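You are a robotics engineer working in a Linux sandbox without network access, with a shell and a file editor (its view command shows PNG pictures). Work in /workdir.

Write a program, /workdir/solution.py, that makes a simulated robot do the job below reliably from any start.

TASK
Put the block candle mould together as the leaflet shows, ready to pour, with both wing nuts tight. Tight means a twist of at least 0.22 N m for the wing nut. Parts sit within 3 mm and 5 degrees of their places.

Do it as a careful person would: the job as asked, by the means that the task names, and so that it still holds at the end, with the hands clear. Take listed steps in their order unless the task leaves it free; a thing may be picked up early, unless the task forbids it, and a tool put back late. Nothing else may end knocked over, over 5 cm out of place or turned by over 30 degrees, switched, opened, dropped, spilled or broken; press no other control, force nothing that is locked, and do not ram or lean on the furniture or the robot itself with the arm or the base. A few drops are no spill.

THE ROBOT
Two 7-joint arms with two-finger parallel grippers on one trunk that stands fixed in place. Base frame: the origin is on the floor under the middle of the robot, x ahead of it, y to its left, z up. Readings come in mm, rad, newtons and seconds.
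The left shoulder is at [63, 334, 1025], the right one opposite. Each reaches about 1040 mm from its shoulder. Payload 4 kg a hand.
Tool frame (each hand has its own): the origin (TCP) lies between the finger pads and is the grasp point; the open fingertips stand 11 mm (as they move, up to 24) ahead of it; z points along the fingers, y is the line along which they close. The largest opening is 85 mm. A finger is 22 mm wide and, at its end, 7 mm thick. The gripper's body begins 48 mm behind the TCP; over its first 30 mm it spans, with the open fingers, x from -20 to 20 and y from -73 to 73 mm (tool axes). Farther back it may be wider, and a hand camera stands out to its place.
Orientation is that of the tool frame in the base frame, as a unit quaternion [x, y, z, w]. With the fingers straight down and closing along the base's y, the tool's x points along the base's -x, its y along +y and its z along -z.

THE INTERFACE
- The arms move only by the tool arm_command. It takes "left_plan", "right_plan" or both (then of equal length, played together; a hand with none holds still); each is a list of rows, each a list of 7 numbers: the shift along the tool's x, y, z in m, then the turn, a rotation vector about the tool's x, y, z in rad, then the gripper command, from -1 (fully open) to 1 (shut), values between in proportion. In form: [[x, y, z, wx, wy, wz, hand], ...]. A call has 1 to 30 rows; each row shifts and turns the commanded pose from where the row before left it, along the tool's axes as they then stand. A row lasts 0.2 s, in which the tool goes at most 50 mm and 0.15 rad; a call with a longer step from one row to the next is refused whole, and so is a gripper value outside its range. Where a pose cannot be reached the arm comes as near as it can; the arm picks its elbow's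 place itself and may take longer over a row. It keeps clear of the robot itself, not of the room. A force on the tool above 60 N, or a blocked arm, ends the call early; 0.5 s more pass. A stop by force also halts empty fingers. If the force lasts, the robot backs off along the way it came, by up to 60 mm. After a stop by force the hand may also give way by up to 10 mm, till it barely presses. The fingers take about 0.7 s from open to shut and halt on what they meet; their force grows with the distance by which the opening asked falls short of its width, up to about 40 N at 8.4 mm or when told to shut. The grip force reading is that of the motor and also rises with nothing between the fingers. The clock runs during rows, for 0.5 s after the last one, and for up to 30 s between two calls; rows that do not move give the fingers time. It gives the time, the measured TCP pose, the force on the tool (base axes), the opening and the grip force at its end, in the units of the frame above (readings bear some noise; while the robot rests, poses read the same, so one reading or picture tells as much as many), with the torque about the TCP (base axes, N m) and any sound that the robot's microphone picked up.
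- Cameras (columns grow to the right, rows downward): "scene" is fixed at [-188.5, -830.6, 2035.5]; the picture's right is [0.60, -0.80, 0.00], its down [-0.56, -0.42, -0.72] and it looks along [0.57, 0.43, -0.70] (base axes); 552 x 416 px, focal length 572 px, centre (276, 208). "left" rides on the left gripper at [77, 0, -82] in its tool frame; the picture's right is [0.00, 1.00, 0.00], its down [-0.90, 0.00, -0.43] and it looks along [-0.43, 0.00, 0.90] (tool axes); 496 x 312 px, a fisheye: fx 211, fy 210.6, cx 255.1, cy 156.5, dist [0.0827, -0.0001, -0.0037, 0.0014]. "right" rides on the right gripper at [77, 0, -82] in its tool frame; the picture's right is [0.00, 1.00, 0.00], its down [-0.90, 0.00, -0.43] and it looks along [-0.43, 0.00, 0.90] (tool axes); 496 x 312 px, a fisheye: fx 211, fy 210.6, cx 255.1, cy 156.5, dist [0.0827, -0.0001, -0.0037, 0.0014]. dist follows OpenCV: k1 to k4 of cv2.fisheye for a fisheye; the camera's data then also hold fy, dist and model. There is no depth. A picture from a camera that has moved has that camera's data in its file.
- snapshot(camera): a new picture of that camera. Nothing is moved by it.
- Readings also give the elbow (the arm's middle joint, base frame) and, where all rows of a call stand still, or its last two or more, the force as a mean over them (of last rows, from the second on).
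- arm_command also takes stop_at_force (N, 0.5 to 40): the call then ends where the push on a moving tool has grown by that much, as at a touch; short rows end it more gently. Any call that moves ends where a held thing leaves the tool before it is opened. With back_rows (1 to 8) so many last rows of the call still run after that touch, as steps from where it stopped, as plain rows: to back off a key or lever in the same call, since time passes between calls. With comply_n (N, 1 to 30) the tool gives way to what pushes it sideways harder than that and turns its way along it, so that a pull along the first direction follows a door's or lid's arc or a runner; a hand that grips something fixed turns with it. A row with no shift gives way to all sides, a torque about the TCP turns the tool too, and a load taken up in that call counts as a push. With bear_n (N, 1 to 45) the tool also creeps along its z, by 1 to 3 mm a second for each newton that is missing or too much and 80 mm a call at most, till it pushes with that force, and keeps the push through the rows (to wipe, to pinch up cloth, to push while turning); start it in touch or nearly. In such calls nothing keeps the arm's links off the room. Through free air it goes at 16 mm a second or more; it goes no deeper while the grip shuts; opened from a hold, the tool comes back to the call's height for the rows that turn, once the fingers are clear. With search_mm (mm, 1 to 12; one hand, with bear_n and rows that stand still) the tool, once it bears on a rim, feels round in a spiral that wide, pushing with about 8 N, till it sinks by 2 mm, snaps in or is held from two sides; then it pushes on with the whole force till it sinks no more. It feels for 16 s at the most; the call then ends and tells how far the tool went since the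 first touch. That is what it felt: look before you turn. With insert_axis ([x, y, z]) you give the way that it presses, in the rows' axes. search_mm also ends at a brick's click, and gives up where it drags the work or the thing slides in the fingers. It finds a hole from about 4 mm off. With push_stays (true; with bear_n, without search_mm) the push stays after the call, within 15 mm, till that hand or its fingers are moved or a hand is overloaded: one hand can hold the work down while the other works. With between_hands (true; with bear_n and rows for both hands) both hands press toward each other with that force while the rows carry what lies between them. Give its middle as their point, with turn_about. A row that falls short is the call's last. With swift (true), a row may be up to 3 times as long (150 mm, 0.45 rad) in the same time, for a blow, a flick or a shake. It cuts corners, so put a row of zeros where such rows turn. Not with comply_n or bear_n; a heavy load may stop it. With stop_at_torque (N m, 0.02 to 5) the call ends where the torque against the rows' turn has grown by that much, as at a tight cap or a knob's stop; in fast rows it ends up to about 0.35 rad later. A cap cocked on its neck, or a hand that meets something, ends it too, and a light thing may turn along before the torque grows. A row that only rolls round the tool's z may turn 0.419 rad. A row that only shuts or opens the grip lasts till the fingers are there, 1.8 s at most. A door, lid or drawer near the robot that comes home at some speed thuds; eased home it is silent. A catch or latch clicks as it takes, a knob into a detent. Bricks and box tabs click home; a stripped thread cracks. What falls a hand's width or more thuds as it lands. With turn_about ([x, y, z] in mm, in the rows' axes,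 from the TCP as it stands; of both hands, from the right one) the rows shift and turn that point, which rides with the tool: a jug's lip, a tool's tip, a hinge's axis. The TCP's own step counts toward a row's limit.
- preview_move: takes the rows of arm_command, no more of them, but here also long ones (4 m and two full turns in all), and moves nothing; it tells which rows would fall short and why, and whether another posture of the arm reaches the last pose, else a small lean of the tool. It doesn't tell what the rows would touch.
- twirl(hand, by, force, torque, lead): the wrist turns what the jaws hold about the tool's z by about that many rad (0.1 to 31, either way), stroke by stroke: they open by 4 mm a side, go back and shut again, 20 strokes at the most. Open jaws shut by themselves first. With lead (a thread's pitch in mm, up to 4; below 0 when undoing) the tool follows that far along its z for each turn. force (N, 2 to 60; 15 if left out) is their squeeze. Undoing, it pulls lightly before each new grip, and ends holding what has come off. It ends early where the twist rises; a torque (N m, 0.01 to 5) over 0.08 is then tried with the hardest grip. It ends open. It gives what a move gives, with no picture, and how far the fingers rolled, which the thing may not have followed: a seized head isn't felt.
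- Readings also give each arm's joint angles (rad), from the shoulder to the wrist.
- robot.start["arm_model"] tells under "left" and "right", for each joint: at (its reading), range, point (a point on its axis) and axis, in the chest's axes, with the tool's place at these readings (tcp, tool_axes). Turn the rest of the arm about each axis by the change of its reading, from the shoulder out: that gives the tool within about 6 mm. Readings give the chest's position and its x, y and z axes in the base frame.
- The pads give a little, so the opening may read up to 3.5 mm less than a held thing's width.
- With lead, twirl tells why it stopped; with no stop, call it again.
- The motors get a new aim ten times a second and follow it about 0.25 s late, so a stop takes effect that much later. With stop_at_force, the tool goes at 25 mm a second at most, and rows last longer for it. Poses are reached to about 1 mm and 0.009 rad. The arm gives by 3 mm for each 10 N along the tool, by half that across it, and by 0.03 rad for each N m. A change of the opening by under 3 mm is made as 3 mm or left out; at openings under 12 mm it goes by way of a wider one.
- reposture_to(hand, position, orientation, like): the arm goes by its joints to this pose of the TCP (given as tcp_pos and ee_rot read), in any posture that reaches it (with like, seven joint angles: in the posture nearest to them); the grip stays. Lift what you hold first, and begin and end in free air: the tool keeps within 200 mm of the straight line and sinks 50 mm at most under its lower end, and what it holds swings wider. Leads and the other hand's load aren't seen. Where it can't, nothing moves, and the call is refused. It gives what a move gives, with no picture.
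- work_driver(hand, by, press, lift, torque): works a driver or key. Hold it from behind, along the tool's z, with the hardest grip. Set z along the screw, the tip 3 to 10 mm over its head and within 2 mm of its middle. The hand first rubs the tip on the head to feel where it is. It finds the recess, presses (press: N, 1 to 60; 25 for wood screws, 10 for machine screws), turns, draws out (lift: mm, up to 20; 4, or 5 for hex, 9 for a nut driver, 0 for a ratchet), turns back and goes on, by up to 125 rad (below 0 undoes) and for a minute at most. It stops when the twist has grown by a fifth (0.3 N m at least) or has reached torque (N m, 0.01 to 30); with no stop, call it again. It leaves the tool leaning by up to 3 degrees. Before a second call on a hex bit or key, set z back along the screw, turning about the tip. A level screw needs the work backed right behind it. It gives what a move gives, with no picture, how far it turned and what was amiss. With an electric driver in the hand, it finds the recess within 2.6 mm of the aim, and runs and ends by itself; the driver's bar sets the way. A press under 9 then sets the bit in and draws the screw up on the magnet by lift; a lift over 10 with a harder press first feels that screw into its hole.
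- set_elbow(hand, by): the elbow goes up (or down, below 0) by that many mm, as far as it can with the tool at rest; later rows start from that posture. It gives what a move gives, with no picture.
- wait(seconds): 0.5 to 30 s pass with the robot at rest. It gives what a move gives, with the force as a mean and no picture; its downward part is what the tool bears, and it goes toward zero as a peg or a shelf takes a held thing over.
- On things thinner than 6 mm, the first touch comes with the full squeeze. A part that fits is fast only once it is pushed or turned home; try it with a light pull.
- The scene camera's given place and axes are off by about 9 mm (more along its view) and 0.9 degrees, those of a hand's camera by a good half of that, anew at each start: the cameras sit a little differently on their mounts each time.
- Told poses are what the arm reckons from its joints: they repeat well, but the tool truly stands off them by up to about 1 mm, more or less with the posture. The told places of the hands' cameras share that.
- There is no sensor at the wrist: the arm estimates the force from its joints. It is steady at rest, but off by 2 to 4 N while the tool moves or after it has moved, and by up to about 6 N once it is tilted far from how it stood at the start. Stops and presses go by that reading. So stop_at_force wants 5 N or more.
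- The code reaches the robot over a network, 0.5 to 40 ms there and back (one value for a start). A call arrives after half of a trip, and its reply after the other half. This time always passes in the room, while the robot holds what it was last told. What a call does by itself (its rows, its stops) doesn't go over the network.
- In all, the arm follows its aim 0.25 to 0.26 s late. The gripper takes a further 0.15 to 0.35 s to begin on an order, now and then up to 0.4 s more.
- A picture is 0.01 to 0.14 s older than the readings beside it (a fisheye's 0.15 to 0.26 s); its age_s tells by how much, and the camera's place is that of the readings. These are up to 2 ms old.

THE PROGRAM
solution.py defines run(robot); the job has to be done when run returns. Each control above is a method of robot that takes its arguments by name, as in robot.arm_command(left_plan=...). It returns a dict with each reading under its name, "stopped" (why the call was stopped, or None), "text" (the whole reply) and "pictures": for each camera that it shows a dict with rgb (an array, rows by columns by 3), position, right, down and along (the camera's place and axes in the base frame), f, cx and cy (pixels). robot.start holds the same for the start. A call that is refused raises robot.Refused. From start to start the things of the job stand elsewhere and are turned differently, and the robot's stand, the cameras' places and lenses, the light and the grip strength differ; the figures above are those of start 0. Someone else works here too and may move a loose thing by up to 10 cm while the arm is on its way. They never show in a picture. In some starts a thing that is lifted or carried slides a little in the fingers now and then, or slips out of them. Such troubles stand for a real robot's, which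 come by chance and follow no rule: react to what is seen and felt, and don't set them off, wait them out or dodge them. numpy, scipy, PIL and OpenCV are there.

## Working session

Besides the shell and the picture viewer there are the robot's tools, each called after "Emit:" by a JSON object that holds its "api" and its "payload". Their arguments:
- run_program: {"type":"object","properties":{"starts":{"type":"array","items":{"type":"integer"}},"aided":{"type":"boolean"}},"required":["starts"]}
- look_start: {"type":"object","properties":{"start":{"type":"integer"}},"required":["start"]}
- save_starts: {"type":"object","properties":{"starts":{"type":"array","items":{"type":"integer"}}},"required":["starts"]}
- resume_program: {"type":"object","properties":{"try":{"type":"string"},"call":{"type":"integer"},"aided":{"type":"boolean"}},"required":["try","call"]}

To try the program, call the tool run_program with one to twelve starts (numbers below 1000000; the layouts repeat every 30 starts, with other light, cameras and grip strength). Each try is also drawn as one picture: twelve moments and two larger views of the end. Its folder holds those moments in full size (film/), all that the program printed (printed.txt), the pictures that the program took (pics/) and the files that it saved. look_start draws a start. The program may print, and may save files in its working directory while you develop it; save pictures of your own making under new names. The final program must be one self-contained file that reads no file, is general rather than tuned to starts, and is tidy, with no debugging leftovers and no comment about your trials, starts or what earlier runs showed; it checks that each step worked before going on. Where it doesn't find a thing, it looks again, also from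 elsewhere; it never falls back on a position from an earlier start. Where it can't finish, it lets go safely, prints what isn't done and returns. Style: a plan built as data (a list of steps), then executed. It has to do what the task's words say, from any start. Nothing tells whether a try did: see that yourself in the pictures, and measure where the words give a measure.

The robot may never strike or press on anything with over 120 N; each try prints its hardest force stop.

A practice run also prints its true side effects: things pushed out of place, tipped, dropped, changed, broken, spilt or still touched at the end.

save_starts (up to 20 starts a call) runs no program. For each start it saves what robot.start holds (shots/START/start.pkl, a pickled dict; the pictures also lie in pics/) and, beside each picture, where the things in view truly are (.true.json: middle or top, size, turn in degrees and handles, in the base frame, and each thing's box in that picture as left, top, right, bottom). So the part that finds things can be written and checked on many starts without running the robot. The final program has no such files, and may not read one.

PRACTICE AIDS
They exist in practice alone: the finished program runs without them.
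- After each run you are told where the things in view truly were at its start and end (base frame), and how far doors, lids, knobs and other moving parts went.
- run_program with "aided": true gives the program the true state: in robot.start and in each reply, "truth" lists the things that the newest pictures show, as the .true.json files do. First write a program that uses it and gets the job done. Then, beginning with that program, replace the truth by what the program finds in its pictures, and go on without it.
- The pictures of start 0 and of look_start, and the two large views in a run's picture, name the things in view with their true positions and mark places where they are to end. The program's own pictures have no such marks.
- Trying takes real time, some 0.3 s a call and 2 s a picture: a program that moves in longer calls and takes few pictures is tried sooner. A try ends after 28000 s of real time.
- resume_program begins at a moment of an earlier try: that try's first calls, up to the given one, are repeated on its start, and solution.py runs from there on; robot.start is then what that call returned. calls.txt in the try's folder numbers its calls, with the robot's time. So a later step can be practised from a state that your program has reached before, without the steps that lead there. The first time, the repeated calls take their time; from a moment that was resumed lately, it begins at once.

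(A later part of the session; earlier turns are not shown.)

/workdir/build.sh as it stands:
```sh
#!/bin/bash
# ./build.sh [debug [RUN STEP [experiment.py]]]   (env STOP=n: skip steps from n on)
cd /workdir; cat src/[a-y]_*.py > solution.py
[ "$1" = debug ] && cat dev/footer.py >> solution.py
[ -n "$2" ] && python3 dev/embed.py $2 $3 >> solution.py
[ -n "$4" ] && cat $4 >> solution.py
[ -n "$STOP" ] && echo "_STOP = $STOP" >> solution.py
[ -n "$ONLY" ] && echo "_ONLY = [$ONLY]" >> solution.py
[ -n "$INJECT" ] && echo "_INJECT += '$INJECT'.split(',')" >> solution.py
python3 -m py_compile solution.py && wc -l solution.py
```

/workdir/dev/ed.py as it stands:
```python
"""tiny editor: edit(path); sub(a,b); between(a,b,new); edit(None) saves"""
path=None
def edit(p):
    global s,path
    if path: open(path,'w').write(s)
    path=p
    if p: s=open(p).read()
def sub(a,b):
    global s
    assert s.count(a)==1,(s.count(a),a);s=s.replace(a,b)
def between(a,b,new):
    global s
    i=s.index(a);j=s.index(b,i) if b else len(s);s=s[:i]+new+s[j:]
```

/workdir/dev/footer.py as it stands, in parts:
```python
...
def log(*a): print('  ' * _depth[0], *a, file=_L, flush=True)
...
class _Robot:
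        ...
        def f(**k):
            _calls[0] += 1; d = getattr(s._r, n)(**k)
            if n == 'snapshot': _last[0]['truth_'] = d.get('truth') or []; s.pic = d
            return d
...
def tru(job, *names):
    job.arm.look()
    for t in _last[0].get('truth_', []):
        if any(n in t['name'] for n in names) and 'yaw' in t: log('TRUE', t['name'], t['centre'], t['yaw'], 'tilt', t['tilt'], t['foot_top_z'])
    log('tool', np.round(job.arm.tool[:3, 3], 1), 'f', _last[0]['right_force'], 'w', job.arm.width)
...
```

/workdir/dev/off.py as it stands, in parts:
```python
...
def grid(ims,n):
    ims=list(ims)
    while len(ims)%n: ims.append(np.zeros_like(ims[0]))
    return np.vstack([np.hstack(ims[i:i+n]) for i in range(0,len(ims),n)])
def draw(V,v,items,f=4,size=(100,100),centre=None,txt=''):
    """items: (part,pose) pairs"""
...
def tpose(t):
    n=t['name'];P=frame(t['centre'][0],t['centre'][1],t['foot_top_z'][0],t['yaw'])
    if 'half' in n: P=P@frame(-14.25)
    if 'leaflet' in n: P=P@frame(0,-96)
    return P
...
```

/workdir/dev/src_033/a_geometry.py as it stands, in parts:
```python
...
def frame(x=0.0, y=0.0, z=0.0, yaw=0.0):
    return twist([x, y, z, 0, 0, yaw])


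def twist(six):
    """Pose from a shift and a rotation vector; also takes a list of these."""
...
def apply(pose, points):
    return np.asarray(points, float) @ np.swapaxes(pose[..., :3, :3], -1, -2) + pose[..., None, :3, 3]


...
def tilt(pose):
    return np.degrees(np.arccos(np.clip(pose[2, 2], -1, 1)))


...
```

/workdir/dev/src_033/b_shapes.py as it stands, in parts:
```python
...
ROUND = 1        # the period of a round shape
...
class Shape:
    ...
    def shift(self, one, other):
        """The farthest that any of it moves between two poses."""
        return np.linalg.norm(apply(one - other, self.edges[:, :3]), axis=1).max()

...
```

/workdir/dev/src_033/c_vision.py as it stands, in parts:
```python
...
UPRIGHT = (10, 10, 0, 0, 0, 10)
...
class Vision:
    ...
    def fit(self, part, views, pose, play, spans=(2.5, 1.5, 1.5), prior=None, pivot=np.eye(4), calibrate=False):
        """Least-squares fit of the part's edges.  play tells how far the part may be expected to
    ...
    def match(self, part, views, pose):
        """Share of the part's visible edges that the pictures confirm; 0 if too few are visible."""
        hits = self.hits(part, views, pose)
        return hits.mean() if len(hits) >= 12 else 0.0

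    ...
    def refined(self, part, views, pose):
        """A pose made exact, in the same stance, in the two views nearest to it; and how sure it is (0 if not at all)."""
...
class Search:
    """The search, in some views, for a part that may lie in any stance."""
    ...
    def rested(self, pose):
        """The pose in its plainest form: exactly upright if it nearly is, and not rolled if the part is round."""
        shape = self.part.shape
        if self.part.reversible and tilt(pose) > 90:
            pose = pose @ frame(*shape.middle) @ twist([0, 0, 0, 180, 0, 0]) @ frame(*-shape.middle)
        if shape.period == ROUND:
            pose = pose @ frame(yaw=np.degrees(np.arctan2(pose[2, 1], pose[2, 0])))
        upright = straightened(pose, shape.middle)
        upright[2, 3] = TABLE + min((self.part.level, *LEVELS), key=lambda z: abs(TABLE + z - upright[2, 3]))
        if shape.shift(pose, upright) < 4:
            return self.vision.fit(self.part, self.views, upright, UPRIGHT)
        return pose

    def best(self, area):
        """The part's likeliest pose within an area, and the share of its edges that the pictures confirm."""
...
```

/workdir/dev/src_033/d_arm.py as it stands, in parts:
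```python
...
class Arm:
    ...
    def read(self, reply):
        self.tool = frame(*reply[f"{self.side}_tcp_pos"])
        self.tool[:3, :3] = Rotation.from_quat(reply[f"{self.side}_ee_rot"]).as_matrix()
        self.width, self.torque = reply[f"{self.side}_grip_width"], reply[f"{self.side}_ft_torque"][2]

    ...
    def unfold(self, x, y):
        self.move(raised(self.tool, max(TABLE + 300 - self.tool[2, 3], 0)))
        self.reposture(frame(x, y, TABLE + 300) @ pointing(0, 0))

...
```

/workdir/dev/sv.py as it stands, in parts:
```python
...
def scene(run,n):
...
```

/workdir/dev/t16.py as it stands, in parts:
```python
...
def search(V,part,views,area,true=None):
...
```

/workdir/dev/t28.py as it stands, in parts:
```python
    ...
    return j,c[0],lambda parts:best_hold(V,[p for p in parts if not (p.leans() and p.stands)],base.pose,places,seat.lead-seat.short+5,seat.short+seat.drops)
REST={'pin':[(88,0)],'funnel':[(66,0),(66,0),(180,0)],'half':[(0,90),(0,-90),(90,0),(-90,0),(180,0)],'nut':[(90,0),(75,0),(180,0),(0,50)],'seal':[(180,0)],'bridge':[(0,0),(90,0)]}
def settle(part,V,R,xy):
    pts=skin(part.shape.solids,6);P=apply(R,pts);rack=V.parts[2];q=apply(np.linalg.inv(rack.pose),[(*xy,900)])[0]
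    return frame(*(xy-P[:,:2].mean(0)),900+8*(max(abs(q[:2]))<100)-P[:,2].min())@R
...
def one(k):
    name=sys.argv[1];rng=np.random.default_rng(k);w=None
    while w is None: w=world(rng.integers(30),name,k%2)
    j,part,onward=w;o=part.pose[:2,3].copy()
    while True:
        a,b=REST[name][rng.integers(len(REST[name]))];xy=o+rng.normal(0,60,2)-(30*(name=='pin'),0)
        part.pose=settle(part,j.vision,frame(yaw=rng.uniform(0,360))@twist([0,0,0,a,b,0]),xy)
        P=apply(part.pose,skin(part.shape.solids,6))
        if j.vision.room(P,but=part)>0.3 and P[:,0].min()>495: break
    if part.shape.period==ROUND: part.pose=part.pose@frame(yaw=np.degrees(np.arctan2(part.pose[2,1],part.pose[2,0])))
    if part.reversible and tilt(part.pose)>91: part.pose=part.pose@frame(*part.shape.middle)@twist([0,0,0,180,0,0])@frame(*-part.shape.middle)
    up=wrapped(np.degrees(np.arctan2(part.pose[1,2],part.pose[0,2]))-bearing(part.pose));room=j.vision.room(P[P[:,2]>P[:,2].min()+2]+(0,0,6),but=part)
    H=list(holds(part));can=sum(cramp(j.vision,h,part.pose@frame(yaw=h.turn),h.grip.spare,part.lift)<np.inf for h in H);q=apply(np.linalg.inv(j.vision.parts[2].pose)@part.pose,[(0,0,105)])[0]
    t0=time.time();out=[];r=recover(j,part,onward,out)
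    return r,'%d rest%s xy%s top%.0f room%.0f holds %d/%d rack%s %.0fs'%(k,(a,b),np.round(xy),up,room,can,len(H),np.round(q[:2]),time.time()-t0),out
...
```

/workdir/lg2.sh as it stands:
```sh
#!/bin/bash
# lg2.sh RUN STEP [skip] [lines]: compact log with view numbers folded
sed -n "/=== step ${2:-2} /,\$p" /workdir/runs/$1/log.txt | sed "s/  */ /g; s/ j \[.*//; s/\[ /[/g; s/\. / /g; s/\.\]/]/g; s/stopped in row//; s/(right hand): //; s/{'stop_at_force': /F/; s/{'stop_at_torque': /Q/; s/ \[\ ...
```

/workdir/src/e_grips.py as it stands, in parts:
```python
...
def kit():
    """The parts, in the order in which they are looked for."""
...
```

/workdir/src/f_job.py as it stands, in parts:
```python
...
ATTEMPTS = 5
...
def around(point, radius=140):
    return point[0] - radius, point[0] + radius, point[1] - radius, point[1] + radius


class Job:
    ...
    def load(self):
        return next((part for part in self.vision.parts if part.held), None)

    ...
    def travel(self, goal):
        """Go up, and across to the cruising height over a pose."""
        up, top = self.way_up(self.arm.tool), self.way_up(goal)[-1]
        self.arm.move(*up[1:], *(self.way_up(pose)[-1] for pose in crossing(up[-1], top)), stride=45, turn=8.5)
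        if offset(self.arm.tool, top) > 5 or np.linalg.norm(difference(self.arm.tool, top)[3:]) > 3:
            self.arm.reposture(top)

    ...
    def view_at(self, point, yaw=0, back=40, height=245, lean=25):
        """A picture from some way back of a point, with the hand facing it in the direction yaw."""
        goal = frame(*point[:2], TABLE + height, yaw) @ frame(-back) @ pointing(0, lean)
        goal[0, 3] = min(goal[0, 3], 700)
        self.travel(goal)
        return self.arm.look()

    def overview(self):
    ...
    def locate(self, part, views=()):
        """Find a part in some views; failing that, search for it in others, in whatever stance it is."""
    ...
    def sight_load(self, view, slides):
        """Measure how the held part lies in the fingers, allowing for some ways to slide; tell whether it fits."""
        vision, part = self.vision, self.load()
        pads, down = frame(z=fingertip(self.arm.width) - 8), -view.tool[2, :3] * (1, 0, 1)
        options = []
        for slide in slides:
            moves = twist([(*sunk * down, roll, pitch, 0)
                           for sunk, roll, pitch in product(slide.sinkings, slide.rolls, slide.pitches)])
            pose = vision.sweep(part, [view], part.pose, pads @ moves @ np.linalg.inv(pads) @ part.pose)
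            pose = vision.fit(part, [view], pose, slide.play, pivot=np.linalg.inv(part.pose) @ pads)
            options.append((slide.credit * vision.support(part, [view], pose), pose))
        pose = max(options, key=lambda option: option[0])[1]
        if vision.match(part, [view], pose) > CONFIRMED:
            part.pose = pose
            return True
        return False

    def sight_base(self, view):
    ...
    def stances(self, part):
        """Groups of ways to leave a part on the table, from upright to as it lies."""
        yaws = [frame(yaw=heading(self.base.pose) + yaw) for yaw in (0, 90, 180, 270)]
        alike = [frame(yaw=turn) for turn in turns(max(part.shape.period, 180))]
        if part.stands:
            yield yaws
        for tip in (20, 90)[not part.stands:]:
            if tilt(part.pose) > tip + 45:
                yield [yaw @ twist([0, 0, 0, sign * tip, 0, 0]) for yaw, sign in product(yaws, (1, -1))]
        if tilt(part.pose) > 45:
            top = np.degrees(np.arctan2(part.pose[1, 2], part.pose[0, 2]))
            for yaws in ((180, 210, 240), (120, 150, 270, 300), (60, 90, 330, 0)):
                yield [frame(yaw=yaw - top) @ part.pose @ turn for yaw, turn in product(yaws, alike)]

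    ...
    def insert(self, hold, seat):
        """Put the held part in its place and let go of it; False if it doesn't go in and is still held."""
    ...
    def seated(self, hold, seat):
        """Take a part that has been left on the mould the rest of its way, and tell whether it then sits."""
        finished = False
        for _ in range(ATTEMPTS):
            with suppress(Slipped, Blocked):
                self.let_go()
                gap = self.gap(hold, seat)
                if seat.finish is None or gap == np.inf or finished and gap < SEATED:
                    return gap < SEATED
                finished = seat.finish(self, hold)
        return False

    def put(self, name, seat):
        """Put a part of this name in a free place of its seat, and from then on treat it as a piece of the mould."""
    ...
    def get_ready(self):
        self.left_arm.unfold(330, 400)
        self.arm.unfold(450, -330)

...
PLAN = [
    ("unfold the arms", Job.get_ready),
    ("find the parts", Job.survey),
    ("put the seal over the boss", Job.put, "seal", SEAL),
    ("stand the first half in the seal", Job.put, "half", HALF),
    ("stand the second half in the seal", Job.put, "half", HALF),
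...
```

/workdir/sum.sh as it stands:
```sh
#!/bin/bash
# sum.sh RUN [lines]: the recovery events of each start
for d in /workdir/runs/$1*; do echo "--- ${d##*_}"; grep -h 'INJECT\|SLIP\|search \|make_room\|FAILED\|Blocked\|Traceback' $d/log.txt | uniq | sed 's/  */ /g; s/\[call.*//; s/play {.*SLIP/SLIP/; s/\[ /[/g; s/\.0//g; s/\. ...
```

Emit:
{"api": "resume_program", "payload": {"try": "034_start50", "call": 70, "aided": true}}

```text
start 50: the program ran to its end; ended at 202 s after 46 calls; force stops 0; side effects: none; picture: runs/036_start50/film.png
truly, at the start (base frame, mm): mould base middle [622.0, -227.0, 967.0], turned -77.0 degrees; mould seal middle [677.0, -28.0, 906.0], turned -86.0 degrees; mould half middle [671.0, 50.0, 945.0], turned -110.0 degrees; mould half middle [639.0, 150.0, 945.0], turned 68.0 degrees; wide clamp band middle [560.0, -18.0, 907.0], turned -100.0 degrees; narrow clamp band middle [536.0, 126.0, 907.0], turned -76.0 degrees; mould bridge middle [570.0, -477.0, 921.0], turned -101.0 degrees; wick pin middle [717.0, -456.0, 968.0], turned -101.0 degrees; filling funnel middle [700.0, -544.0, 963.0], turned -101.0 degrees; wing nut middle [643.0, -445.0, 918.0], turned -109.0 degrees; wing nut middle [625.0, -534.0, 918.0], turned -93.0 degrees; fittings rack middle [639.0, -491.0, 922.0], turned -101.0 degrees
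truly, at the end (base frame, mm): mould base middle [622.0, -227.0, 967.0], turned -77.0 degrees; mould seal middle [622.0, -227.0, 922.0], turned -78.0 degrees; mould half middle [671.0, 50.0, 945.0], turned -110.0 degrees; mould half middle [639.0, 150.0, 945.0], turned 68.0 degrees; wide clamp band middle [560.0, -18.0, 907.0], turned -100.0 degrees; narrow clamp band middle [536.0, 126.0, 907.0], turned -76.0 degrees; mould bridge middle [570.0, -477.0, 921.0], turned -101.0 degrees; wick pin middle [717.0, -456.0, 968.0], turned -101.0 degrees; filling funnel middle [700.0, -544.0, 963.0], turned -101.0 degrees; wing nut middle [643.0, -445.0, 918.0], turned -109.0 degrees; wing nut middle [625.0, -534.0, 918.0], turned -93.0 degrees; top black chest drawer middle [649.0, -190.0, 765.0], slid to 0.0 (shut 0.0, open 353.0); leaflet middle [825.0, 84.0, 1033.0], turned -88.0 degrees; fittings rack middle [639.0, -491.0, 922.0], turned -101.0 degrees
truly, parts that move: top black chest drawer slides from 0 (shut) to 353 (open) mm: 0 at the start, 0 to 0 on the way, 0 at the end; second black chest drawer slides from 0 (shut) to 353 (open) mm: 0 at the start, 0 to 0 on the way, 0 at the end
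```

```bash
cd /workdir && grep -v 'view' runs/036_start50/log.txt | sed 's/  */ /g' | cut -c1-200
```

```text
 === step 2 call 34 t117.0
 >seated seal w54.5 at(0, -7) lean40 c0.0 [call 34 t117.0]
 >gap seal w54.5 at(0, -7) lean40 c0.0 [call 35 t117.8]
 gap 21.0 [ -1.39 -0.2 10.67 -0.4 -17.73 0.15] [ 621.8 -224.97 926.67 -77.08 17.74] m0.65 TRUE [ 622. -223. 916. -77.] tilt 18
 >press_seal seal w54.5 at(0, -7) lean40 c0.0 [call 42 t131.7]
 >press [call 42 t131.7]
 = False
 = False
 >gap seal w54.5 at(0, -7) lean40 c0.0 [call 52 t152.8]
 gap 10.6 [-0.39 -0.7 9.13 -3.02 0.05 -0.76] [ 621.08 -226.21 925.13 -78.17 3.02] m0.62 TRUE [ 621. -228. 916. -77.] tilt 16
 >press_seal seal w54.5 at(0, -7) lean40 c0.0 [call 60 t167.2]
 >press [call 60 t167.2]
 = True
 = True
 >gap seal w54.5 at(0, -7) lean40 c0.0 [call 70 t186.1]
 gap 1.4 [ 0.29 -0.45 1.08 0.02 -0.15 -0.32] [ 622.01 -226.78 917.08 -77.77 0.15] m0.85 TRUE [ 622. -227. 916. -78.] tilt 0
 = True
 TRUE mould base [622.0, -227.0, 967.0] -77.0 tilt 0 [900.0, 1033.0]
 TRUE mould seal [622.0, -227.0, 922.0] -78.0 tilt 0 [916.0, 928.0]
 tool [ 529.6 -134.9 1070. ] f [-0.7, 1.0, 1.1] w 85.1
```

```bash
cd /workdir; ./sum.sh 034 8 | grep -v "Blocked the arm" | cut -c1-130 | awk '/^---/{h=$0;next}{if(h)print h;h="";print}'; grep -h "sunk" runs/034_*/log.txt | awk '{printf "%s ", $2}'
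```

```text
--- start39
 SLIP pin moved [-59 12 135]
 search pin m0.81 [642.3 -371.5 907.7] tilt 91 T[643 -370 908] 93
 >make_room 
 search pin m0.90 [549.6 -60.4 904.3] tilt 86 T[550 -58 904] 88
 search pin m0.91 [550.4 -60.4 904.5] tilt 87 T[551 -58 904] 88
--- start41
 search narrow band m0.94 [568.4 -51.9 907 ] tilt 0 T[568 -51 907] 0
--- start42
 !! Blocked the part has to be taken anew
 !! Blocked the part has to be taken anew
 search half m0.82 [661.6 80.7 944.7] tilt 0 T[661 81 945] 0) ([655 169 945] 0
 !! Blocked the part has to be taken anew
 !! Blocked the part has to be taken anew
 search half m0.83 [655.2 168.9 944.8] tilt 0 T[625 -211 965] 0) ([655 169 945] 0
 search wide band m0.93 [618.3 -38.6 907 ] tilt 0 T[618 -39 907] 0
--- start43
 SLIP bridge moved [-1 -1 54]
 search bridge m0.91 [567.6 -481.9 921 ] tilt 0 T[567 -482 921] 0
 SLIP bridge moved [-0 -1 59]
 search bridge m0.93 [567.9 -483.5 921 ] tilt 0 T[568 -484 921] 0
--- start50
 search seal m0.68 [621.9 -226.2 926.1] tilt 18 T[622 -226 930] 12
 >make_room 
 search seal m0.48 [622.4 -229.8 937.5] tilt 30 T[623 -226 931] 13
 search seal m0.78 [623.2 -225.6 927.6] tilt 11 T[623 -226 931] 13
 >make_room 
--- start52
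 >make_room 
 search seal m0.82 [544.9 59.6 905.8] tilt 0 T[545 59 906] 0
--- start59
 SLIP half moved [1 -0 137]
-0.6 -0.1 0.0 -0.4 0.0 -0.1 -0.6 0.2 -0.4 4.9 -0.0 5.4 4.2 0.3 -0.3 -0.1 -0.4 -0.9 -0.5 -0.4 -0.6 -1.1 -0.0 -0.0 
```

View /workdir/runs/034_start59/film.png

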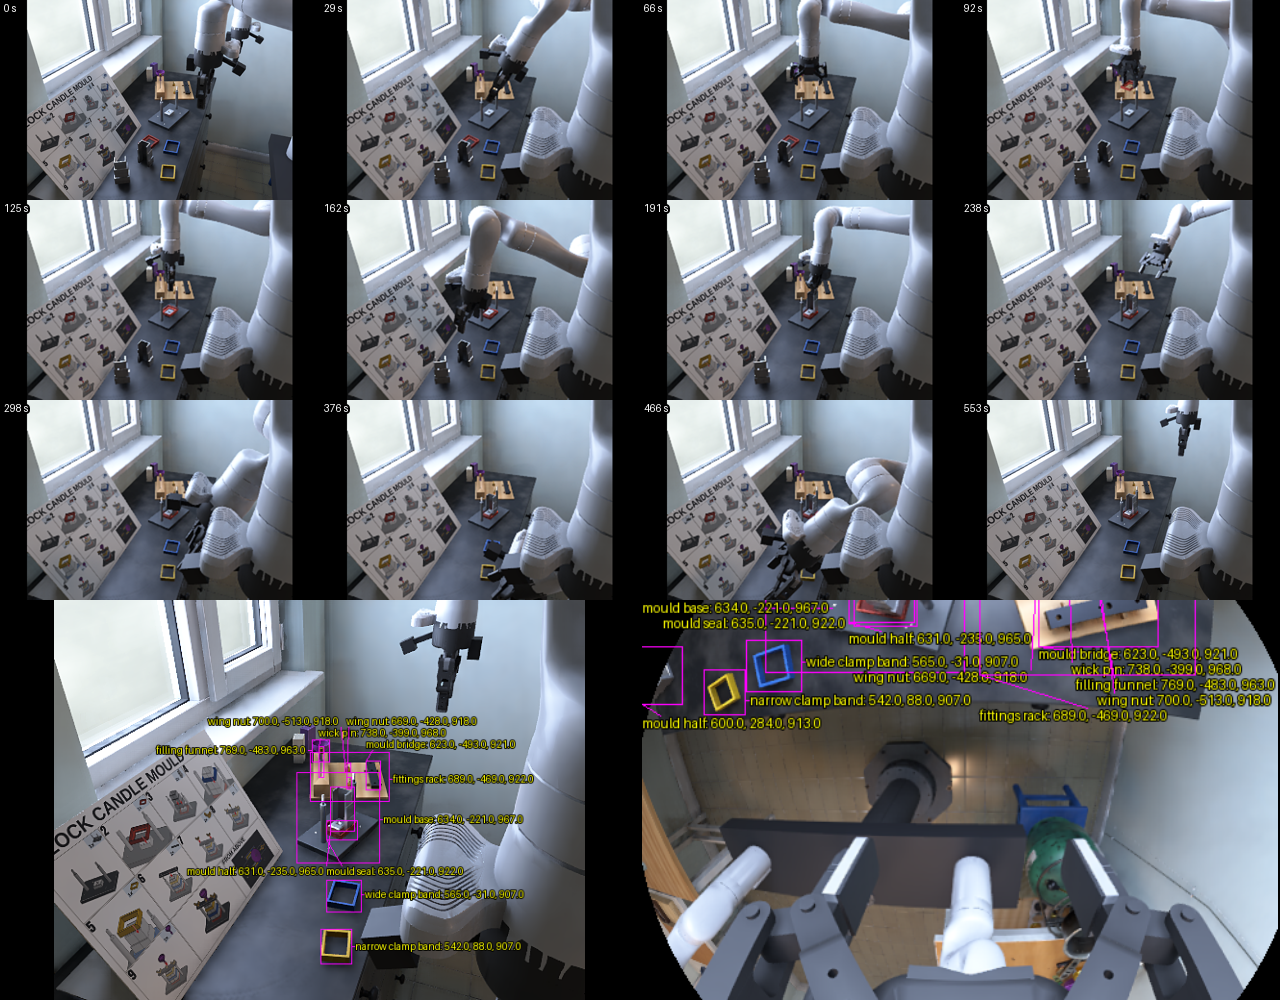

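```bash
cd /workdir && python3 - <<'EOF'
import cv2,numpy as np,glob
ims=[cv2.imread(glob.glob(f'shots/{s}/pics/*scene.png')[0]) for s in (0,9)]
cv2.imwrite('view/a.png',np.hstack(ims))
import pickle
for s in range(0,30,3):
    d=pickle.load(open(f'shots/{s}/start.pkl','rb'));print(s,d['left_tcp_pos'],d['right_tcp_pos'],end=' | ')
EOF
grep -n 'SLIP' -A8 runs/034_start59/log.txt | cut -c1-150 | head -12
```

```text
0 [458.7, 33.4, 1162.0] [200.5, -645.7, 1214.6] | 3 [375.6, -15.6, 1236.6] [327.3, -322.9, 1224.5] | 6 [373.9, -35.4, 1123.5] [350.1, -415.2, 1190.2] | 9 [391.2, 443.8, 1124.6] [357.8, -462.2, 1170.9] | 12 [459.5, 26.8, 1189.4] [346.8, -302.3, 1160.2] | 15 [459.9, 1.1, 1171.3] [330.7, -431.0, 1199.2] | 18 [458.6, 32.0, 1209.7] [388.9, -379.6, 1176.7] | 21 [374.8, 29.0, 1227.0] [339.5, -309.9, 1230.0] | 24 [387.3, 454.2, 1123.8] [324.9, -325.5, 1193.0] | 27 [459.5, 11.2, 1193.2] [318.5, -330.9, 1231.6] | 136:       play {} [ 660.1  159.2 1141.2] yaw28 f [1.5, 2.0, -0.2] T -0.21 w 0.0 stopped in row 12 (right hand): the held ['heard: thud'] SLIP half mo
137-       !! Slipped the part slipped out of the fingers
138-     !! Slipped the part slipped out of the fingers
139-   >let_go half 0
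140-   >locate half [call 167 t268.0]
141-     view 29 call 171 [ 534.9  146.8 1145.2] j [ 1.1  0.8  0.5  0.4 -0.1  1.7 -0.9]
142-     view 30 call 174 [ 624.6  120.5 1144.7] j [ 0.7  0.8  0.3  0.5 -0.2  1.5  0. ]
143-     view 31 call 177 [ 635.    29.5 1144.7] j [ 0.4  0.8 -0.   0.3 -0.4  1.7  0.9]
144-     view 32 call 180 [ 633.3  143.  1070.6] j [ 0.4  1.  -0.2  0.4 -0.6  1.5  1.3]
```

View /workdir/view/a.png

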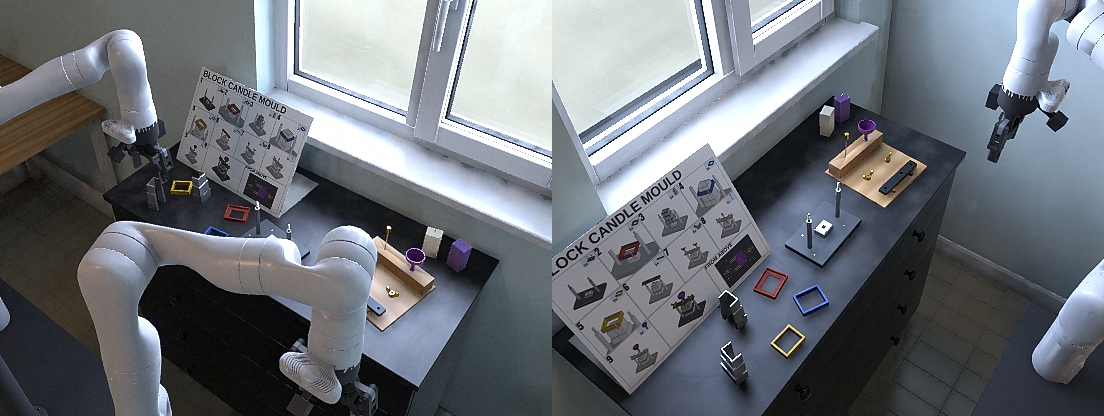

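```bash
cd /workdir && cat > /tmp/e.py <<'EOF'
from ed import *
edit('src/f_job.py')
sub('self.left_arm.unfold(330, 400)','self.left_arm.unfold(200, 650)')
sub('''        goal[0, 3] = min(goal[0, 3], 700)
        self.travel(goal)
''','''        goal[0, 3] = min(goal[0, 3], 700)
        with suppress(Blocked):
            self.travel(goal)
''')
sub('''        finished = False
        for _ in range(ATTEMPTS):''','''        finished = False
        for _ in range(2 * ATTEMPTS):''')
edit(None)
EOF
PYTHONPATH=dev python3 /tmp/e.py; cat > dev/x9.py <<'EOF'
def _EXP(job):
    job.left_arm.unfold(200,650)
    job.locate([p for p in job.vision.parts if p.name=='half'][0])
    job.put('half',PLAN[4][3]); tru(job,'half')
EOF
./build.sh debug 034_start59 4 dev/x9.py
```

```text
1829 solution.pyresume at call 149
```

Emit:
{"api": "resume_program", "payload": {"try": "034_start59", "call": 167, "aided": true}}

```text
start 59: the program ran to its end; ended at 698 s after 240 calls; force stops 1, the hardest at 60 N; side effects: none; picture: runs/037_start59/film.png
truly, at the start (base frame, mm): mould base middle [634.0, -221.0, 967.0], turned -107.0 degrees; mould seal middle [657.0, -29.0, 906.0], turned -109.0 degrees; mould half middle [632.0, 63.0, 945.0], turned -100.0 degrees; mould half middle [673.0, 158.0, 945.0], turned 118.0 degrees; wide clamp band middle [565.0, -31.0, 907.0], turned -85.0 degrees; narrow clamp band middle [542.0, 88.0, 907.0], turned -76.0 degrees; mould bridge middle [623.0, -493.0, 921.0], turned -70.0 degrees; wick pin middle [738.0, -399.0, 968.0], turned -70.0 degrees; filling funnel middle [769.0, -483.0, 963.0], turned -70.0 degrees; wing nut middle [669.0, -428.0, 918.0], turned -78.0 degrees; wing nut middle [700.0, -513.0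, 918.0], turned -62.0 degrees; fittings rack middle [689.0, -469.0, 922.0], turned -70.0 degrees; leaflet middle [824.0, 90.0, 1033.0], turned -90.0 degrees
truly, at the end (base frame, mm): mould base middle [634.0, -221.0, 967.0], turned -107.0 degrees; mould seal middle [635.0, -221.0, 922.0], turned -107.0 degrees; mould half middle [630.0, -235.0, 965.0], turned -108.0 degrees; mould half middle [639.0, -208.0, 965.0], turned 73.0 degrees; wide clamp band middle [565.0, -31.0, 907.0], turned -85.0 degrees; narrow clamp band middle [542.0, 88.0, 907.0], turned -76.0 degrees; mould bridge middle [623.0, -493.0, 921.0], turned -70.0 degrees; wick pin middle [738.0, -399.0, 968.0], turned -70.0 degrees; filling funnel middle [769.0, -483.0, 963.0], turned -70.0 degrees; wing nut middle [669.0, -428.0, 918.0], turned -78.0 degrees; wing nut middle [700.0, -513.0, 918.0], turned -62.0 degrees; top black chest drawer middle [649.0, -190.0, 765.0], slid to 0.0 (shut 0.0, open 353.0); leaflet middle [824.0, 90.0, 1033.0], turned -90.0 degrees; fittings rack middle [689.0, -469.0, 922.0], turned -70.0 degrees
truly, parts that move: top black chest drawer slides from 0 (shut) to 353 (open) mm: 0 at the start, 0 to 0 on the way, 0 at the end; second black chest drawer slides from 0 (shut) to 353 (open) mm: 0 at the start, 0 to 0 on the way, 0 at the end
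```

```bash
cd /workdir && ./lg2.sh 037_start59 4 1 50 | cut -c1-170
```

```text
 === step 4 call 149 t268.0
 >reposture
 >locate half
 v1 v2 v3 v4 v5 v6 search half m0.74 [607 271] [601.1 285.2 912.8] tilt 96 [([631.0, -235.0, 965.0], 0), ([600.0, 284.0, 913.0], 94)]
 at [614.72 244.39 931.69 -13.46 96.27] TRUE [594.66 297.21 895 -68 ] tilt 94
 >put half
 v7 >locate half
 at [615.2 245.08 931.69 -13.66 96.27] TRUE [594.66 297.21 895 -68 ] tilt 94
 >make_room
 >take half w2.8 at(10, 16.6) lean136 c23.3
 v8 >locate half
 at [615.54 243.11 931.69 -12.74 96.27] TRUE [594.66 297.21 895 -68 ] tilt 94
 v9 = True [614.12 243.6 931.69 -13.68 96.27] w 3.0 TRUE [594.66 297.21 895 -68 ] tilt 94
 >set_down
 >locate half
 v10 v11 v12 v13 v14 v15 search half m0.72 [600 125] [600.3 133.7 914.7] tilt 95 [([631.0, -235.0, 965.0], 0), ([600.0, 133.0, 913.0], 94)]
 at [621.74 96.08 933.04 -0.29 95.47] TRUE [592.24 144.95 895 -57 ] tilt 94
 v16 >locate half
 at [622.37 96.32 933.04 0.01 95.47] TRUE [592.24 144.95 895 -57 ] tilt 94
 >make_room
 >take half w2.8 at(10, 16.6) lean96 c18.1
 v17 >locate half
 at [621.84 95.16 933.04 -0.45 95.47] TRUE [592.24 144.95 895 -57 ] tilt 94
 v18 = True [621.2 94.39 933.04 -0.7 95.47] w 3.0 TRUE [592.24 144.95 895 -57 ] tilt 94
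 >set_down
 >locate half
 v19 v20 v21 v22 v23 v24 search half m0.73 [656 59] [652.9 51.9 914.7] tilt 95 [([631.0, -235.0, 965.0], 0), ([654.0, 53.0, 913.0], 94)]
 at [689.12 75.87 932.45 -5.36 94.63] TRUE [641.92 45.45 895 32 ] tilt 94
 v25 >locate half
 at [689.69 76.34 932.45 -5.55 94.63] TRUE [641.92 45.45 895 32 ] tilt 94
 >make_room
 >take half w2.8 at(10, 16.6) lean55 c18.3
 v26 >locate half
 at [688.81 75.42 932.45 -5.56 94.63] TRUE [641.92 45.45 895 32 ] tilt 94
 v27 = True [688.52 75.33 932.45 -5.45 94.63] w 3.0 TRUE [641.92 45.45 895 32 ] tilt 94
 >set_down
 play {} [619.3 12 995.9] yaw32 w 0.0  6 the held [] SLIP half moved [-0 -1 59]
 !! Slipped the part slipped out of the fingers
 !! Slipped the part slipped out of the fingers
 >let_go half 0
 >locate half
 v28 v29 v30 v31 v32 v33 search half m0.75 [646 57] [639.3 52.8 914.7] tilt 95 [([631.0, -235.0, 965.0], 0), ([640.0, 54.0, 913.0], 94)]
 at [681.15 64.62 932.55 -41.26 94.77] TRUE [626.17 50.55 895 14 ] tilt 94
 v34 >locate half
 at [681.81 64.58 932.55 -41.39 94.77] TRUE [626.17 50.55 895 14 ] tilt 94
 >make_room
 >take half w2.8 at(10, 16.6) lean55 c20.7
 v35 >locate half
 at [681.17 64.59 932.55 -41.42 94.77] TRUE [626.17 50.55 895 14 ] tilt 94
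 v36 = True [681.45 64.59 932.55 -41.15 94.77] w 3.3 TRUE [626.17 50.55 895 14 ] tilt 94
```

```bash
cd /workdir; for d in runs/02[3459]_* runs/03[01247]_*; do [ -f $d/log.txt ] && awk -v d=${d#runs/} '/>put /{p=$2} /^ *play.*the held/ && $0!~/force.: 40/ {if ($0~/w 0\.[0-9]/ || $0~/SLIP/ || $0~/thud/) {s=$0; sub(/.*SLIP/,"",s); if (length(s)>40) s=""; printf "%s:%s%s\n", d,p,s}}' $d/log.txt; done | sed 's/  */ /g' | tr '\n' ';'; echo; sed -n '/=== step 11 /,/=== step 12/p' runs/034_start42/log.txt | grep 'gap ' | cut -c1-200
```

```text
024_start4:nut;025_start10:half half moved [-1. -0. 89.];025_start10:half half moved [-1. 1. 58.];025_start18:nut nut moved [ -1. 1. 129.];025_start5:bridge bridge moved [ 11. 217. 102.];025_start6:seal seal moved [ -0. -2. 100.];025_start8:half half moved [ -13. -292. 66.];029_start23:seal seal moved [-5. -2. 70.];029_start23:half half moved [ -17. -260. 30.];029_start5:nut nut moved [ 0. 0. 58.];030_start11:bridge bridge moved [ 1. 0. 97.];030_start19:pin pin moved [-0. -0. 52.];030_start22:nut nut moved [ -0. 1. 146.];030_start22:nut nut moved [-1. 0. 78.];030_start9:half half moved [-1. -0. 51.];031_start18:half half moved [ -23. -361. 43.];031_start29:half half moved [ 0. -1. 78.];032_start1:pin pin moved [ -1. -1. 121.];032_start11:pin pin moved [ 0. 2. 59.];034_start39:pin pin moved [-59. 12. 135.];034_start43:bridge bridge moved [-1. -1. 54.];034_start43:bridge bridge moved [-0. -1. 59.];034_start59:half half moved [ 1. -0. 137.];037_start59:half half moved [-0. -1. 59.];
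     >gap pin w11 at(0, 0) lean15 c2.4  [call 733 t1157.0]
       gap 1.8 [ 0.33 -0.41  0.99  0.25  0.44  0.  ] [ 626.3  -197.02  923.99   -0.85    0.51] m0.84 TRUE [ 626. -197.  923.  -94.] tilt 0
```

```bash
cd /workdir && cat > /tmp/p.py <<'EOF'
import sys,glob,re,pickle;sys.path.insert(0,'/workdir/dev')
from off import *
for name,key in (('pin','wick pin'),('funnel','filling funnel'),('nut','wing nut')):
    out=[]
    for d in sorted(glob.glob('runs/02[56]_*')+glob.glob('runs/03[024]_*')):
        try: L=open(d+'/log.txt').read()
        except: continue
        for m in re.finditer(r'(?:DROP|INJECT|SLIP) '+name+r'([^\n]*)\n(?:(?!view).*\n)*?\s*view (\d+)',L):
            n=int(m[2]);f=re.search(r'first (\d+)',m[1]);n=int(f[1]) if f else n
            T=[];R=None
            for k in range(n,n+3):
                try: t=pickle.load(open(f'{d}/v{k:03d}.pkl','rb'))['truth']
                except: continue
                T+=[x for x in t if x['name']==key and (x.get('tilt',0)>5)];R=R or next((x for x in t if x['name']=='fittings rack'),None)
            if T and R:
                q=apply(np.linalg.inv(tpose(R)),[T[0]['centre']])[0];out.append('%s rack(%d,%d) x%d z%d t%d'%(d[5:8]+d[14:],q[0],q[1],T[0]['centre'][0],T[0]['centre'][2]-900,T[0]['tilt']))
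            else: out.append('up' if not T else 'norack%s'%T[0]['centre'])
    print(name,'; '.join(out))
EOF
python3 /tmp/p.py
```

```text
pin 02611 rack(3,43) x700 z60 t24; up; 02615 rack(-152,-32) x562 z4 t88; up; 02617 rack(-33,42) x699 z45 t83; up; up; 02621 rack(0,119) x755 z4 t88; up; 02624 rack(-226,-27) x594 z20 t88; up; 02626 rack(-37,125) x798 z27 t113; 03019 rack(-246,73) x718 z4 t88; 0320 rack(-25,-15) x673 z12 t88; 0321 rack(-34,-46) x616 z12 t88; norack[561.0, 118.0, 904.0]; 03211 rack(-18,7) x664 z12 t88; 03211 rack(-37,39) x696 z12 t88; 03219 rack(-47,226) x897 z4 t88; up; 0324 rack(-81,27) x677 z13 t98; 0326 rack(-26,3) x639 z12 t88; 0327 rack(-107,88) x715 z12 t97; 03439 rack(-122,-24) x643 z8 t93
funnel 02611 rack(-24,67) x723 z58 t71; 02612 rack(10,60) x732 z57 t71; 02615 rack(2,69) x705 z58 t71; up; up; up; up; up; up; 02624 rack(20,73) x740 z58 t71; up; 02626 rack(-124,11) x666 z18 t63; up; 0321 rack(-42,-31) x654 z22 t71; 03211 rack(-93,29) x686 z18 t64; up; up; 0324 rack(-137,-51) x599 z14 t71; 0326 rack(15,197) x826 z33 t180; up
nut 02518 rack(-45,-28) x642 z14 t115; up; up; up; up; 02615 rack(36,-18) x631 z14 t115; 02615 rack(-50,-34) x590 z15 t90; 02616 rack(46,-24) x601 z14 t115; 02616 rack(46,-24) x601 z14 t115; up; up; up; 02619 rack(-319,45) x680 z19 t89; up; up; up; up; up; up; 02624 rack(42,-44) x628 z14 t115; 02624 rack(42,-44) x628 z14 t115; up; up; up; 02626 rack(-176,-69) x574 z6 t115; up; up; 0320 rack(16,-107) x574 z10 t180; 0321 rack(31,-10) x626 z20 t14; up; up; up; up; up
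```

```bash
cd /workdir && export OMP_NUM_THREADS=1 OPENBLAS_NUM_THREADS=1; python3 dev/t25.py '032_*' funnel,nut | cut -c5-110 | awk '!s[$1 $3 $4 $5]++'
```

```text
start0 33 nut t180 z910 d9 was 0.58 now m0.65 e8.3/180 BAD 3s
start0 74 funnel t0 z963 d1 was 0.74 now m0.75 e0.7/0  3s
start1 32 nut t14 z920 d1 was 0.81 now m0.79 e0.9/2  3s
start1 188 funnel t71 z922 d17 was 0.78 now m0.74 e1.4/1  3s
start11 33 nut t0 z918 d4 was 0.84 now m0.84 e0.5/0  3s
start11 67 funnel t64 z918 d18 was 0.58 now m0.57 e2.0/1  3s
start19 32 nut t0 z918 d0 was 0.86 now m0.88 e0.5/0  3s
start19 173 funnel t0 z978 d2 was 0.68 now m0.75 e1.5/1  3s
start21 33 nut t0 z918 d2 was 0.86 now m0.86 e1.1/0  3s
start21 63 funnel t0 z963 d3 was 0.72 now m0.76 e6.4/8 BAD 3s
start4 33 nut t0 z918 d1 was 0.91 now m0.92 e1.8/0  3s
start4 58 funnel t71 z914 d19 was 0.70 now m0.71 e1.3/1  3s
start6 32 nut t0 z918 d1 was 0.80 now m0.78 e0.6/0  3s
start6 76 funnel t180 z933 d1 was 0.58 now m0.60 e2.2/1  3s
start7 33 nut t0 z918 d0 was 0.79 now m0.79 e0.6/0  3s
start7 58 funnel t0 z963 d3 was 0.59 now m0.59 e1.8/0  3s
start7 78 funnel t180 z933 d4 was 0.68 now m0.66 e2.6/0  3s
```

```bash
cd /workdir && cat > dev/t31.py <<'EOF'
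"""overlay the searched pose: t31.py name zoom size run n [run n ...]"""
import sys;sys.path.insert(0,'/workdir/dev')
from sv import *
name,f,size=sys.argv[1],float(sys.argv[2]),eval(sys.argv[3]);a=sys.argv[4:];ims=[]
for run,n in zip(a[::2],a[1::2]):
    n=int(n);V,v=scene(run,n);views=[scene(run,n-2)[1],scene(run,n-1)[1],v]
    c=[p for p in V.parts if p.name==name];part=([p for p in c if tilt(p.pose)>0.01 or p.level and abs(p.pose[2,3]-900)<1e-6] or c)[0]
    part.shape=[k for k in kit() if k.name==name][0].shape
    T=[t for w in views for t in w.truth if name in t['name'] and 'yaw' in t];t=max(T,key=lambda t:t['tilt'])
    pose,m=Search(V,part,views).best(around(t['centre'],45));print(run,n,'m%.2f'%m,apply(pose,[part.shape.middle])[0],round(tilt(pose)),t['centre'],t['tilt'],t['foot_top_z'])
    ims+=[draw(V,w,[(part,pose)],f,size) for w in views]
cv2.imwrite('view/a.png',grid(ims,6))
EOF
python3 dev/t31.py funnel 3 85,85 032_start1 188 032_start11 67 032_start6 76 032_start4 58
```

```text
032_start1 188 m0.76 [ 654.08 -434.25  921.68] 70 [654.0, -433.0, 922.0] 71 [885.0, 959.0]
032_start11 67 m0.61 [ 686.08 -360.69  920.36] 65 [686.0, -361.0, 918.0] 64 [883.0, 952.0]
032_start6 76 m0.59 [ 825.81 -497.8   934.93] 179 [826.0, -499.0, 933.0] 180 [900.0, 967.0]
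032_start4 58 m0.71 [ 599.93 -317.61  914.74] 70 [599.0, -318.0, 914.0] 71 [873.0, 955.0]
```

View /workdir/view/a.png

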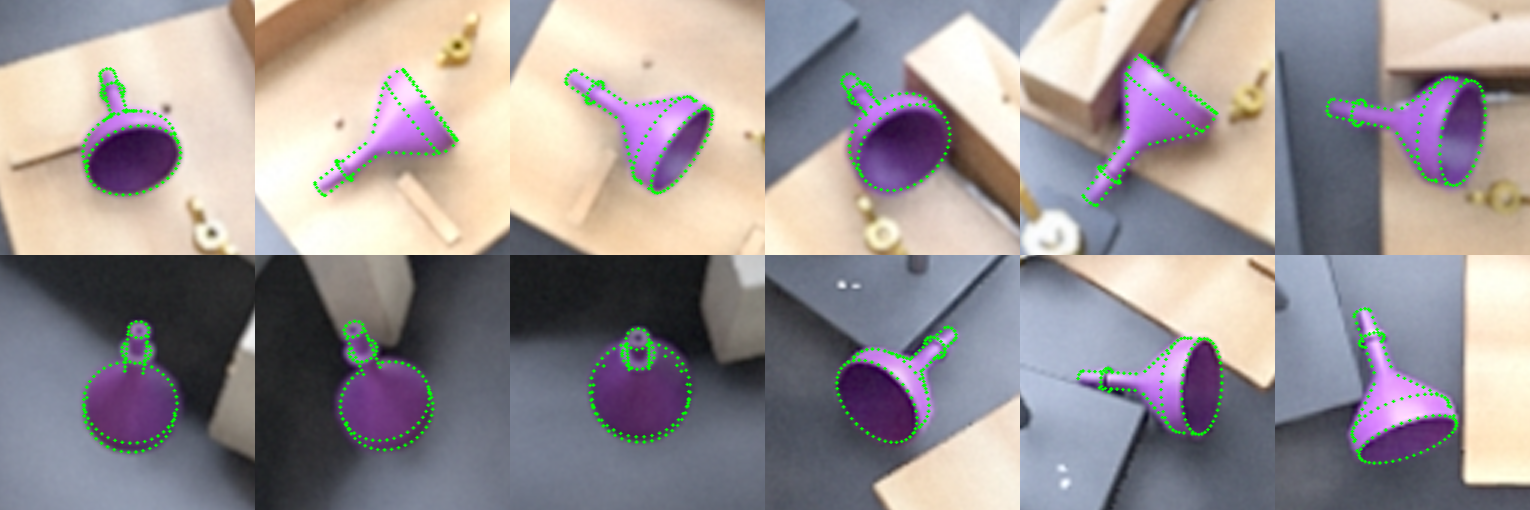

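```bash
cd /workdir && cat > /tmp/e.py <<'EOF'
from ed import *
edit('src/c_vision.py')
sub('''        if shape.shift(pose, upright) < 4:
            return self.vision.fit(self.part, self.views, upright, UPRIGHT)
        return pose
''','''        near = shape.shift(pose, upright) < 4
        upright = vision.refined(self.part, self.views, upright)[0]
        upright = vision.fit(self.part, self.views, upright, UPRIGHT)
        gain = vision.match(self.part, self.views, pose) - vision.match(self.part, self.views, upright)
        return upright if near or tilt(pose) < 20 and gain < 0.03 else pose
''')
sub('''        shape = self.part.shape
        if self.part.reversible and''','''        vision, shape = self.vision, self.part.shape
        if self.part.reversible and''')
edit('src/f_job.py')
sub('''        for tip in (20, 90)[not part.stands:]:
            if tilt(part.pose) > tip + 45:
                yield [yaw @ twist([0, 0, 0, sign * tip, 0, 0]) for yaw, sign in product(yaws, (1, -1))]
''','''        for tip in (20, 90, 115)[not part.stands:]:
            if tilt(part.pose) > tip + 45:
                tips = twist([(0, 0, 0, x, y, 0) for x, y in ((tip, 0), (-tip, 0), (0, tip), (0, -tip))])
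                yield [yaw @ tipped for yaw, tipped in product(yaws, tips[:2] if tip < 45 else tips)]
''')
edit('dev/t28.py')
sub('''        return False
    j.take''','''        if 100<tilt(part.pose)<125:
            top=np.degrees(np.arctan2(part.pose[1,2],part.pose[0,2]));a={'funnel':70,'nut':115}.get(part.name,90)
            part.pose=settle(part,j.vision,frame(yaw=top+90)@twist([0,0,0,a,0,0]),part.pose[:2,3])
            if part.shape.period==ROUND: part.pose=part.pose@frame(yaw=np.degrees(np.arctan2(part.pose[2,1],part.pose[2,0])))
        return False
    j.take''')
sub("'nut':[(90,0),(75,0),(180,0),(0,50)]","'nut':[(90,0),(115,0),(115,0),(180,0)]")
sub("'funnel':[(66,0),(66,0),(180,0)]","'funnel':[(70,0),(70,0),(180,0)]")
sub("xy=o+rng.normal(0,60,2)-(30*(name=='pin'),0)","xy=o+rng.normal(0,50,2)-(60*(name in('pin','funnel')),0)")
edit(None)
EOF
PYTHONPATH=dev python3 /tmp/e.py; export OMP_NUM_THREADS=1 OPENBLAS_NUM_THREADS=1; python3 dev/t25.py '032_start21' funnel | cut -c5-110;  python3 dev/t25.py '032_start1' nut | cut -c5-110; timeout 500 python3 dev/t28.py funnel 30; timeout 400 python3 dev/t28.py nut 24
```

```text
start21 63 funnel t0 z963 d3 was 0.72 now m0.76 e6.4/8 BAD 3s
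start1 32 nut t14 z920 d1 was 0.81 now m0.79 e0.9/2  3s
funnel {0: 8, 1: 15, 2: 4, 3: 3} max time 3
nut {-2: 12, -1: 3, 1: 3, 2: 4, 3: 2} max time 47
-2 1 rest(180, 0) xy[ 668. -537.] top76 room10 holds 104/156 rack[77.  8.] 43s 5
-1 3 rest(90, 0) xy[ 626. -554.] top-35 room10 holds 0/32 rack[151.  73.] 4s 0
-2 5 rest(180, 0) xy[ 559. -546.] top36 room10 holds 128/204 rack[ 70. -68.] 47s 5
-2 6 rest(115, 0) xy[ 622. -379.] top34 room9 holds 23/36 rack[-130.   74.] 24s 5
-2 9 rest(180, 0) xy[ 611. -473.] top-178 room10 holds 218/292 rack[ -9. -76.] 33s 5
-2 10 rest(180, 0) xy[ 633. -492.] top-20 room10 holds 194/272 rack[ -9. -45.] 41s 5
-1 11 rest(115, 0) xy[ 705. -545.] top-91 room9 holds 0/58 rack[130. -12.] 5s 0
-2 13 rest(180, 0) xy[ 540. -458.] top19 room20 holds 243/288 rack[ -42. -141.] 38s 5
-2 14 rest(115, 0) xy[ 659. -334.] top79 room9 holds 10/86 rack[-156.   10.] 30s 5
-2 15 rest(180, 0) xy[ 599. -508.] top53 room10 holds 111/148 rack[ 24. -36.] 47s 5
-1 16 rest(115, 0) xy[ 660. -380.] top41 room9 holds 0/36 rack[-156.   88.] 4s 0
-2 19 rest(180, 0) xy[ 676. -481.] top36 room10 holds 34/163 rack[75. 17.] 37s 5
-2 21 rest(180, 0) xy[ 724. -628.] top-34 room17 holds 69/107 rack[128.  78.] 37s 5
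-2 22 rest(115, 0) xy[ 609. -518.] top164 room9 holds 9/32 rack[ -41. -138.] 28s 5
-2 23 rest(115, 0) xy[ 638. -535.] top-30 room9 holds 21/32 rack[85. 84.] 29s 5
```

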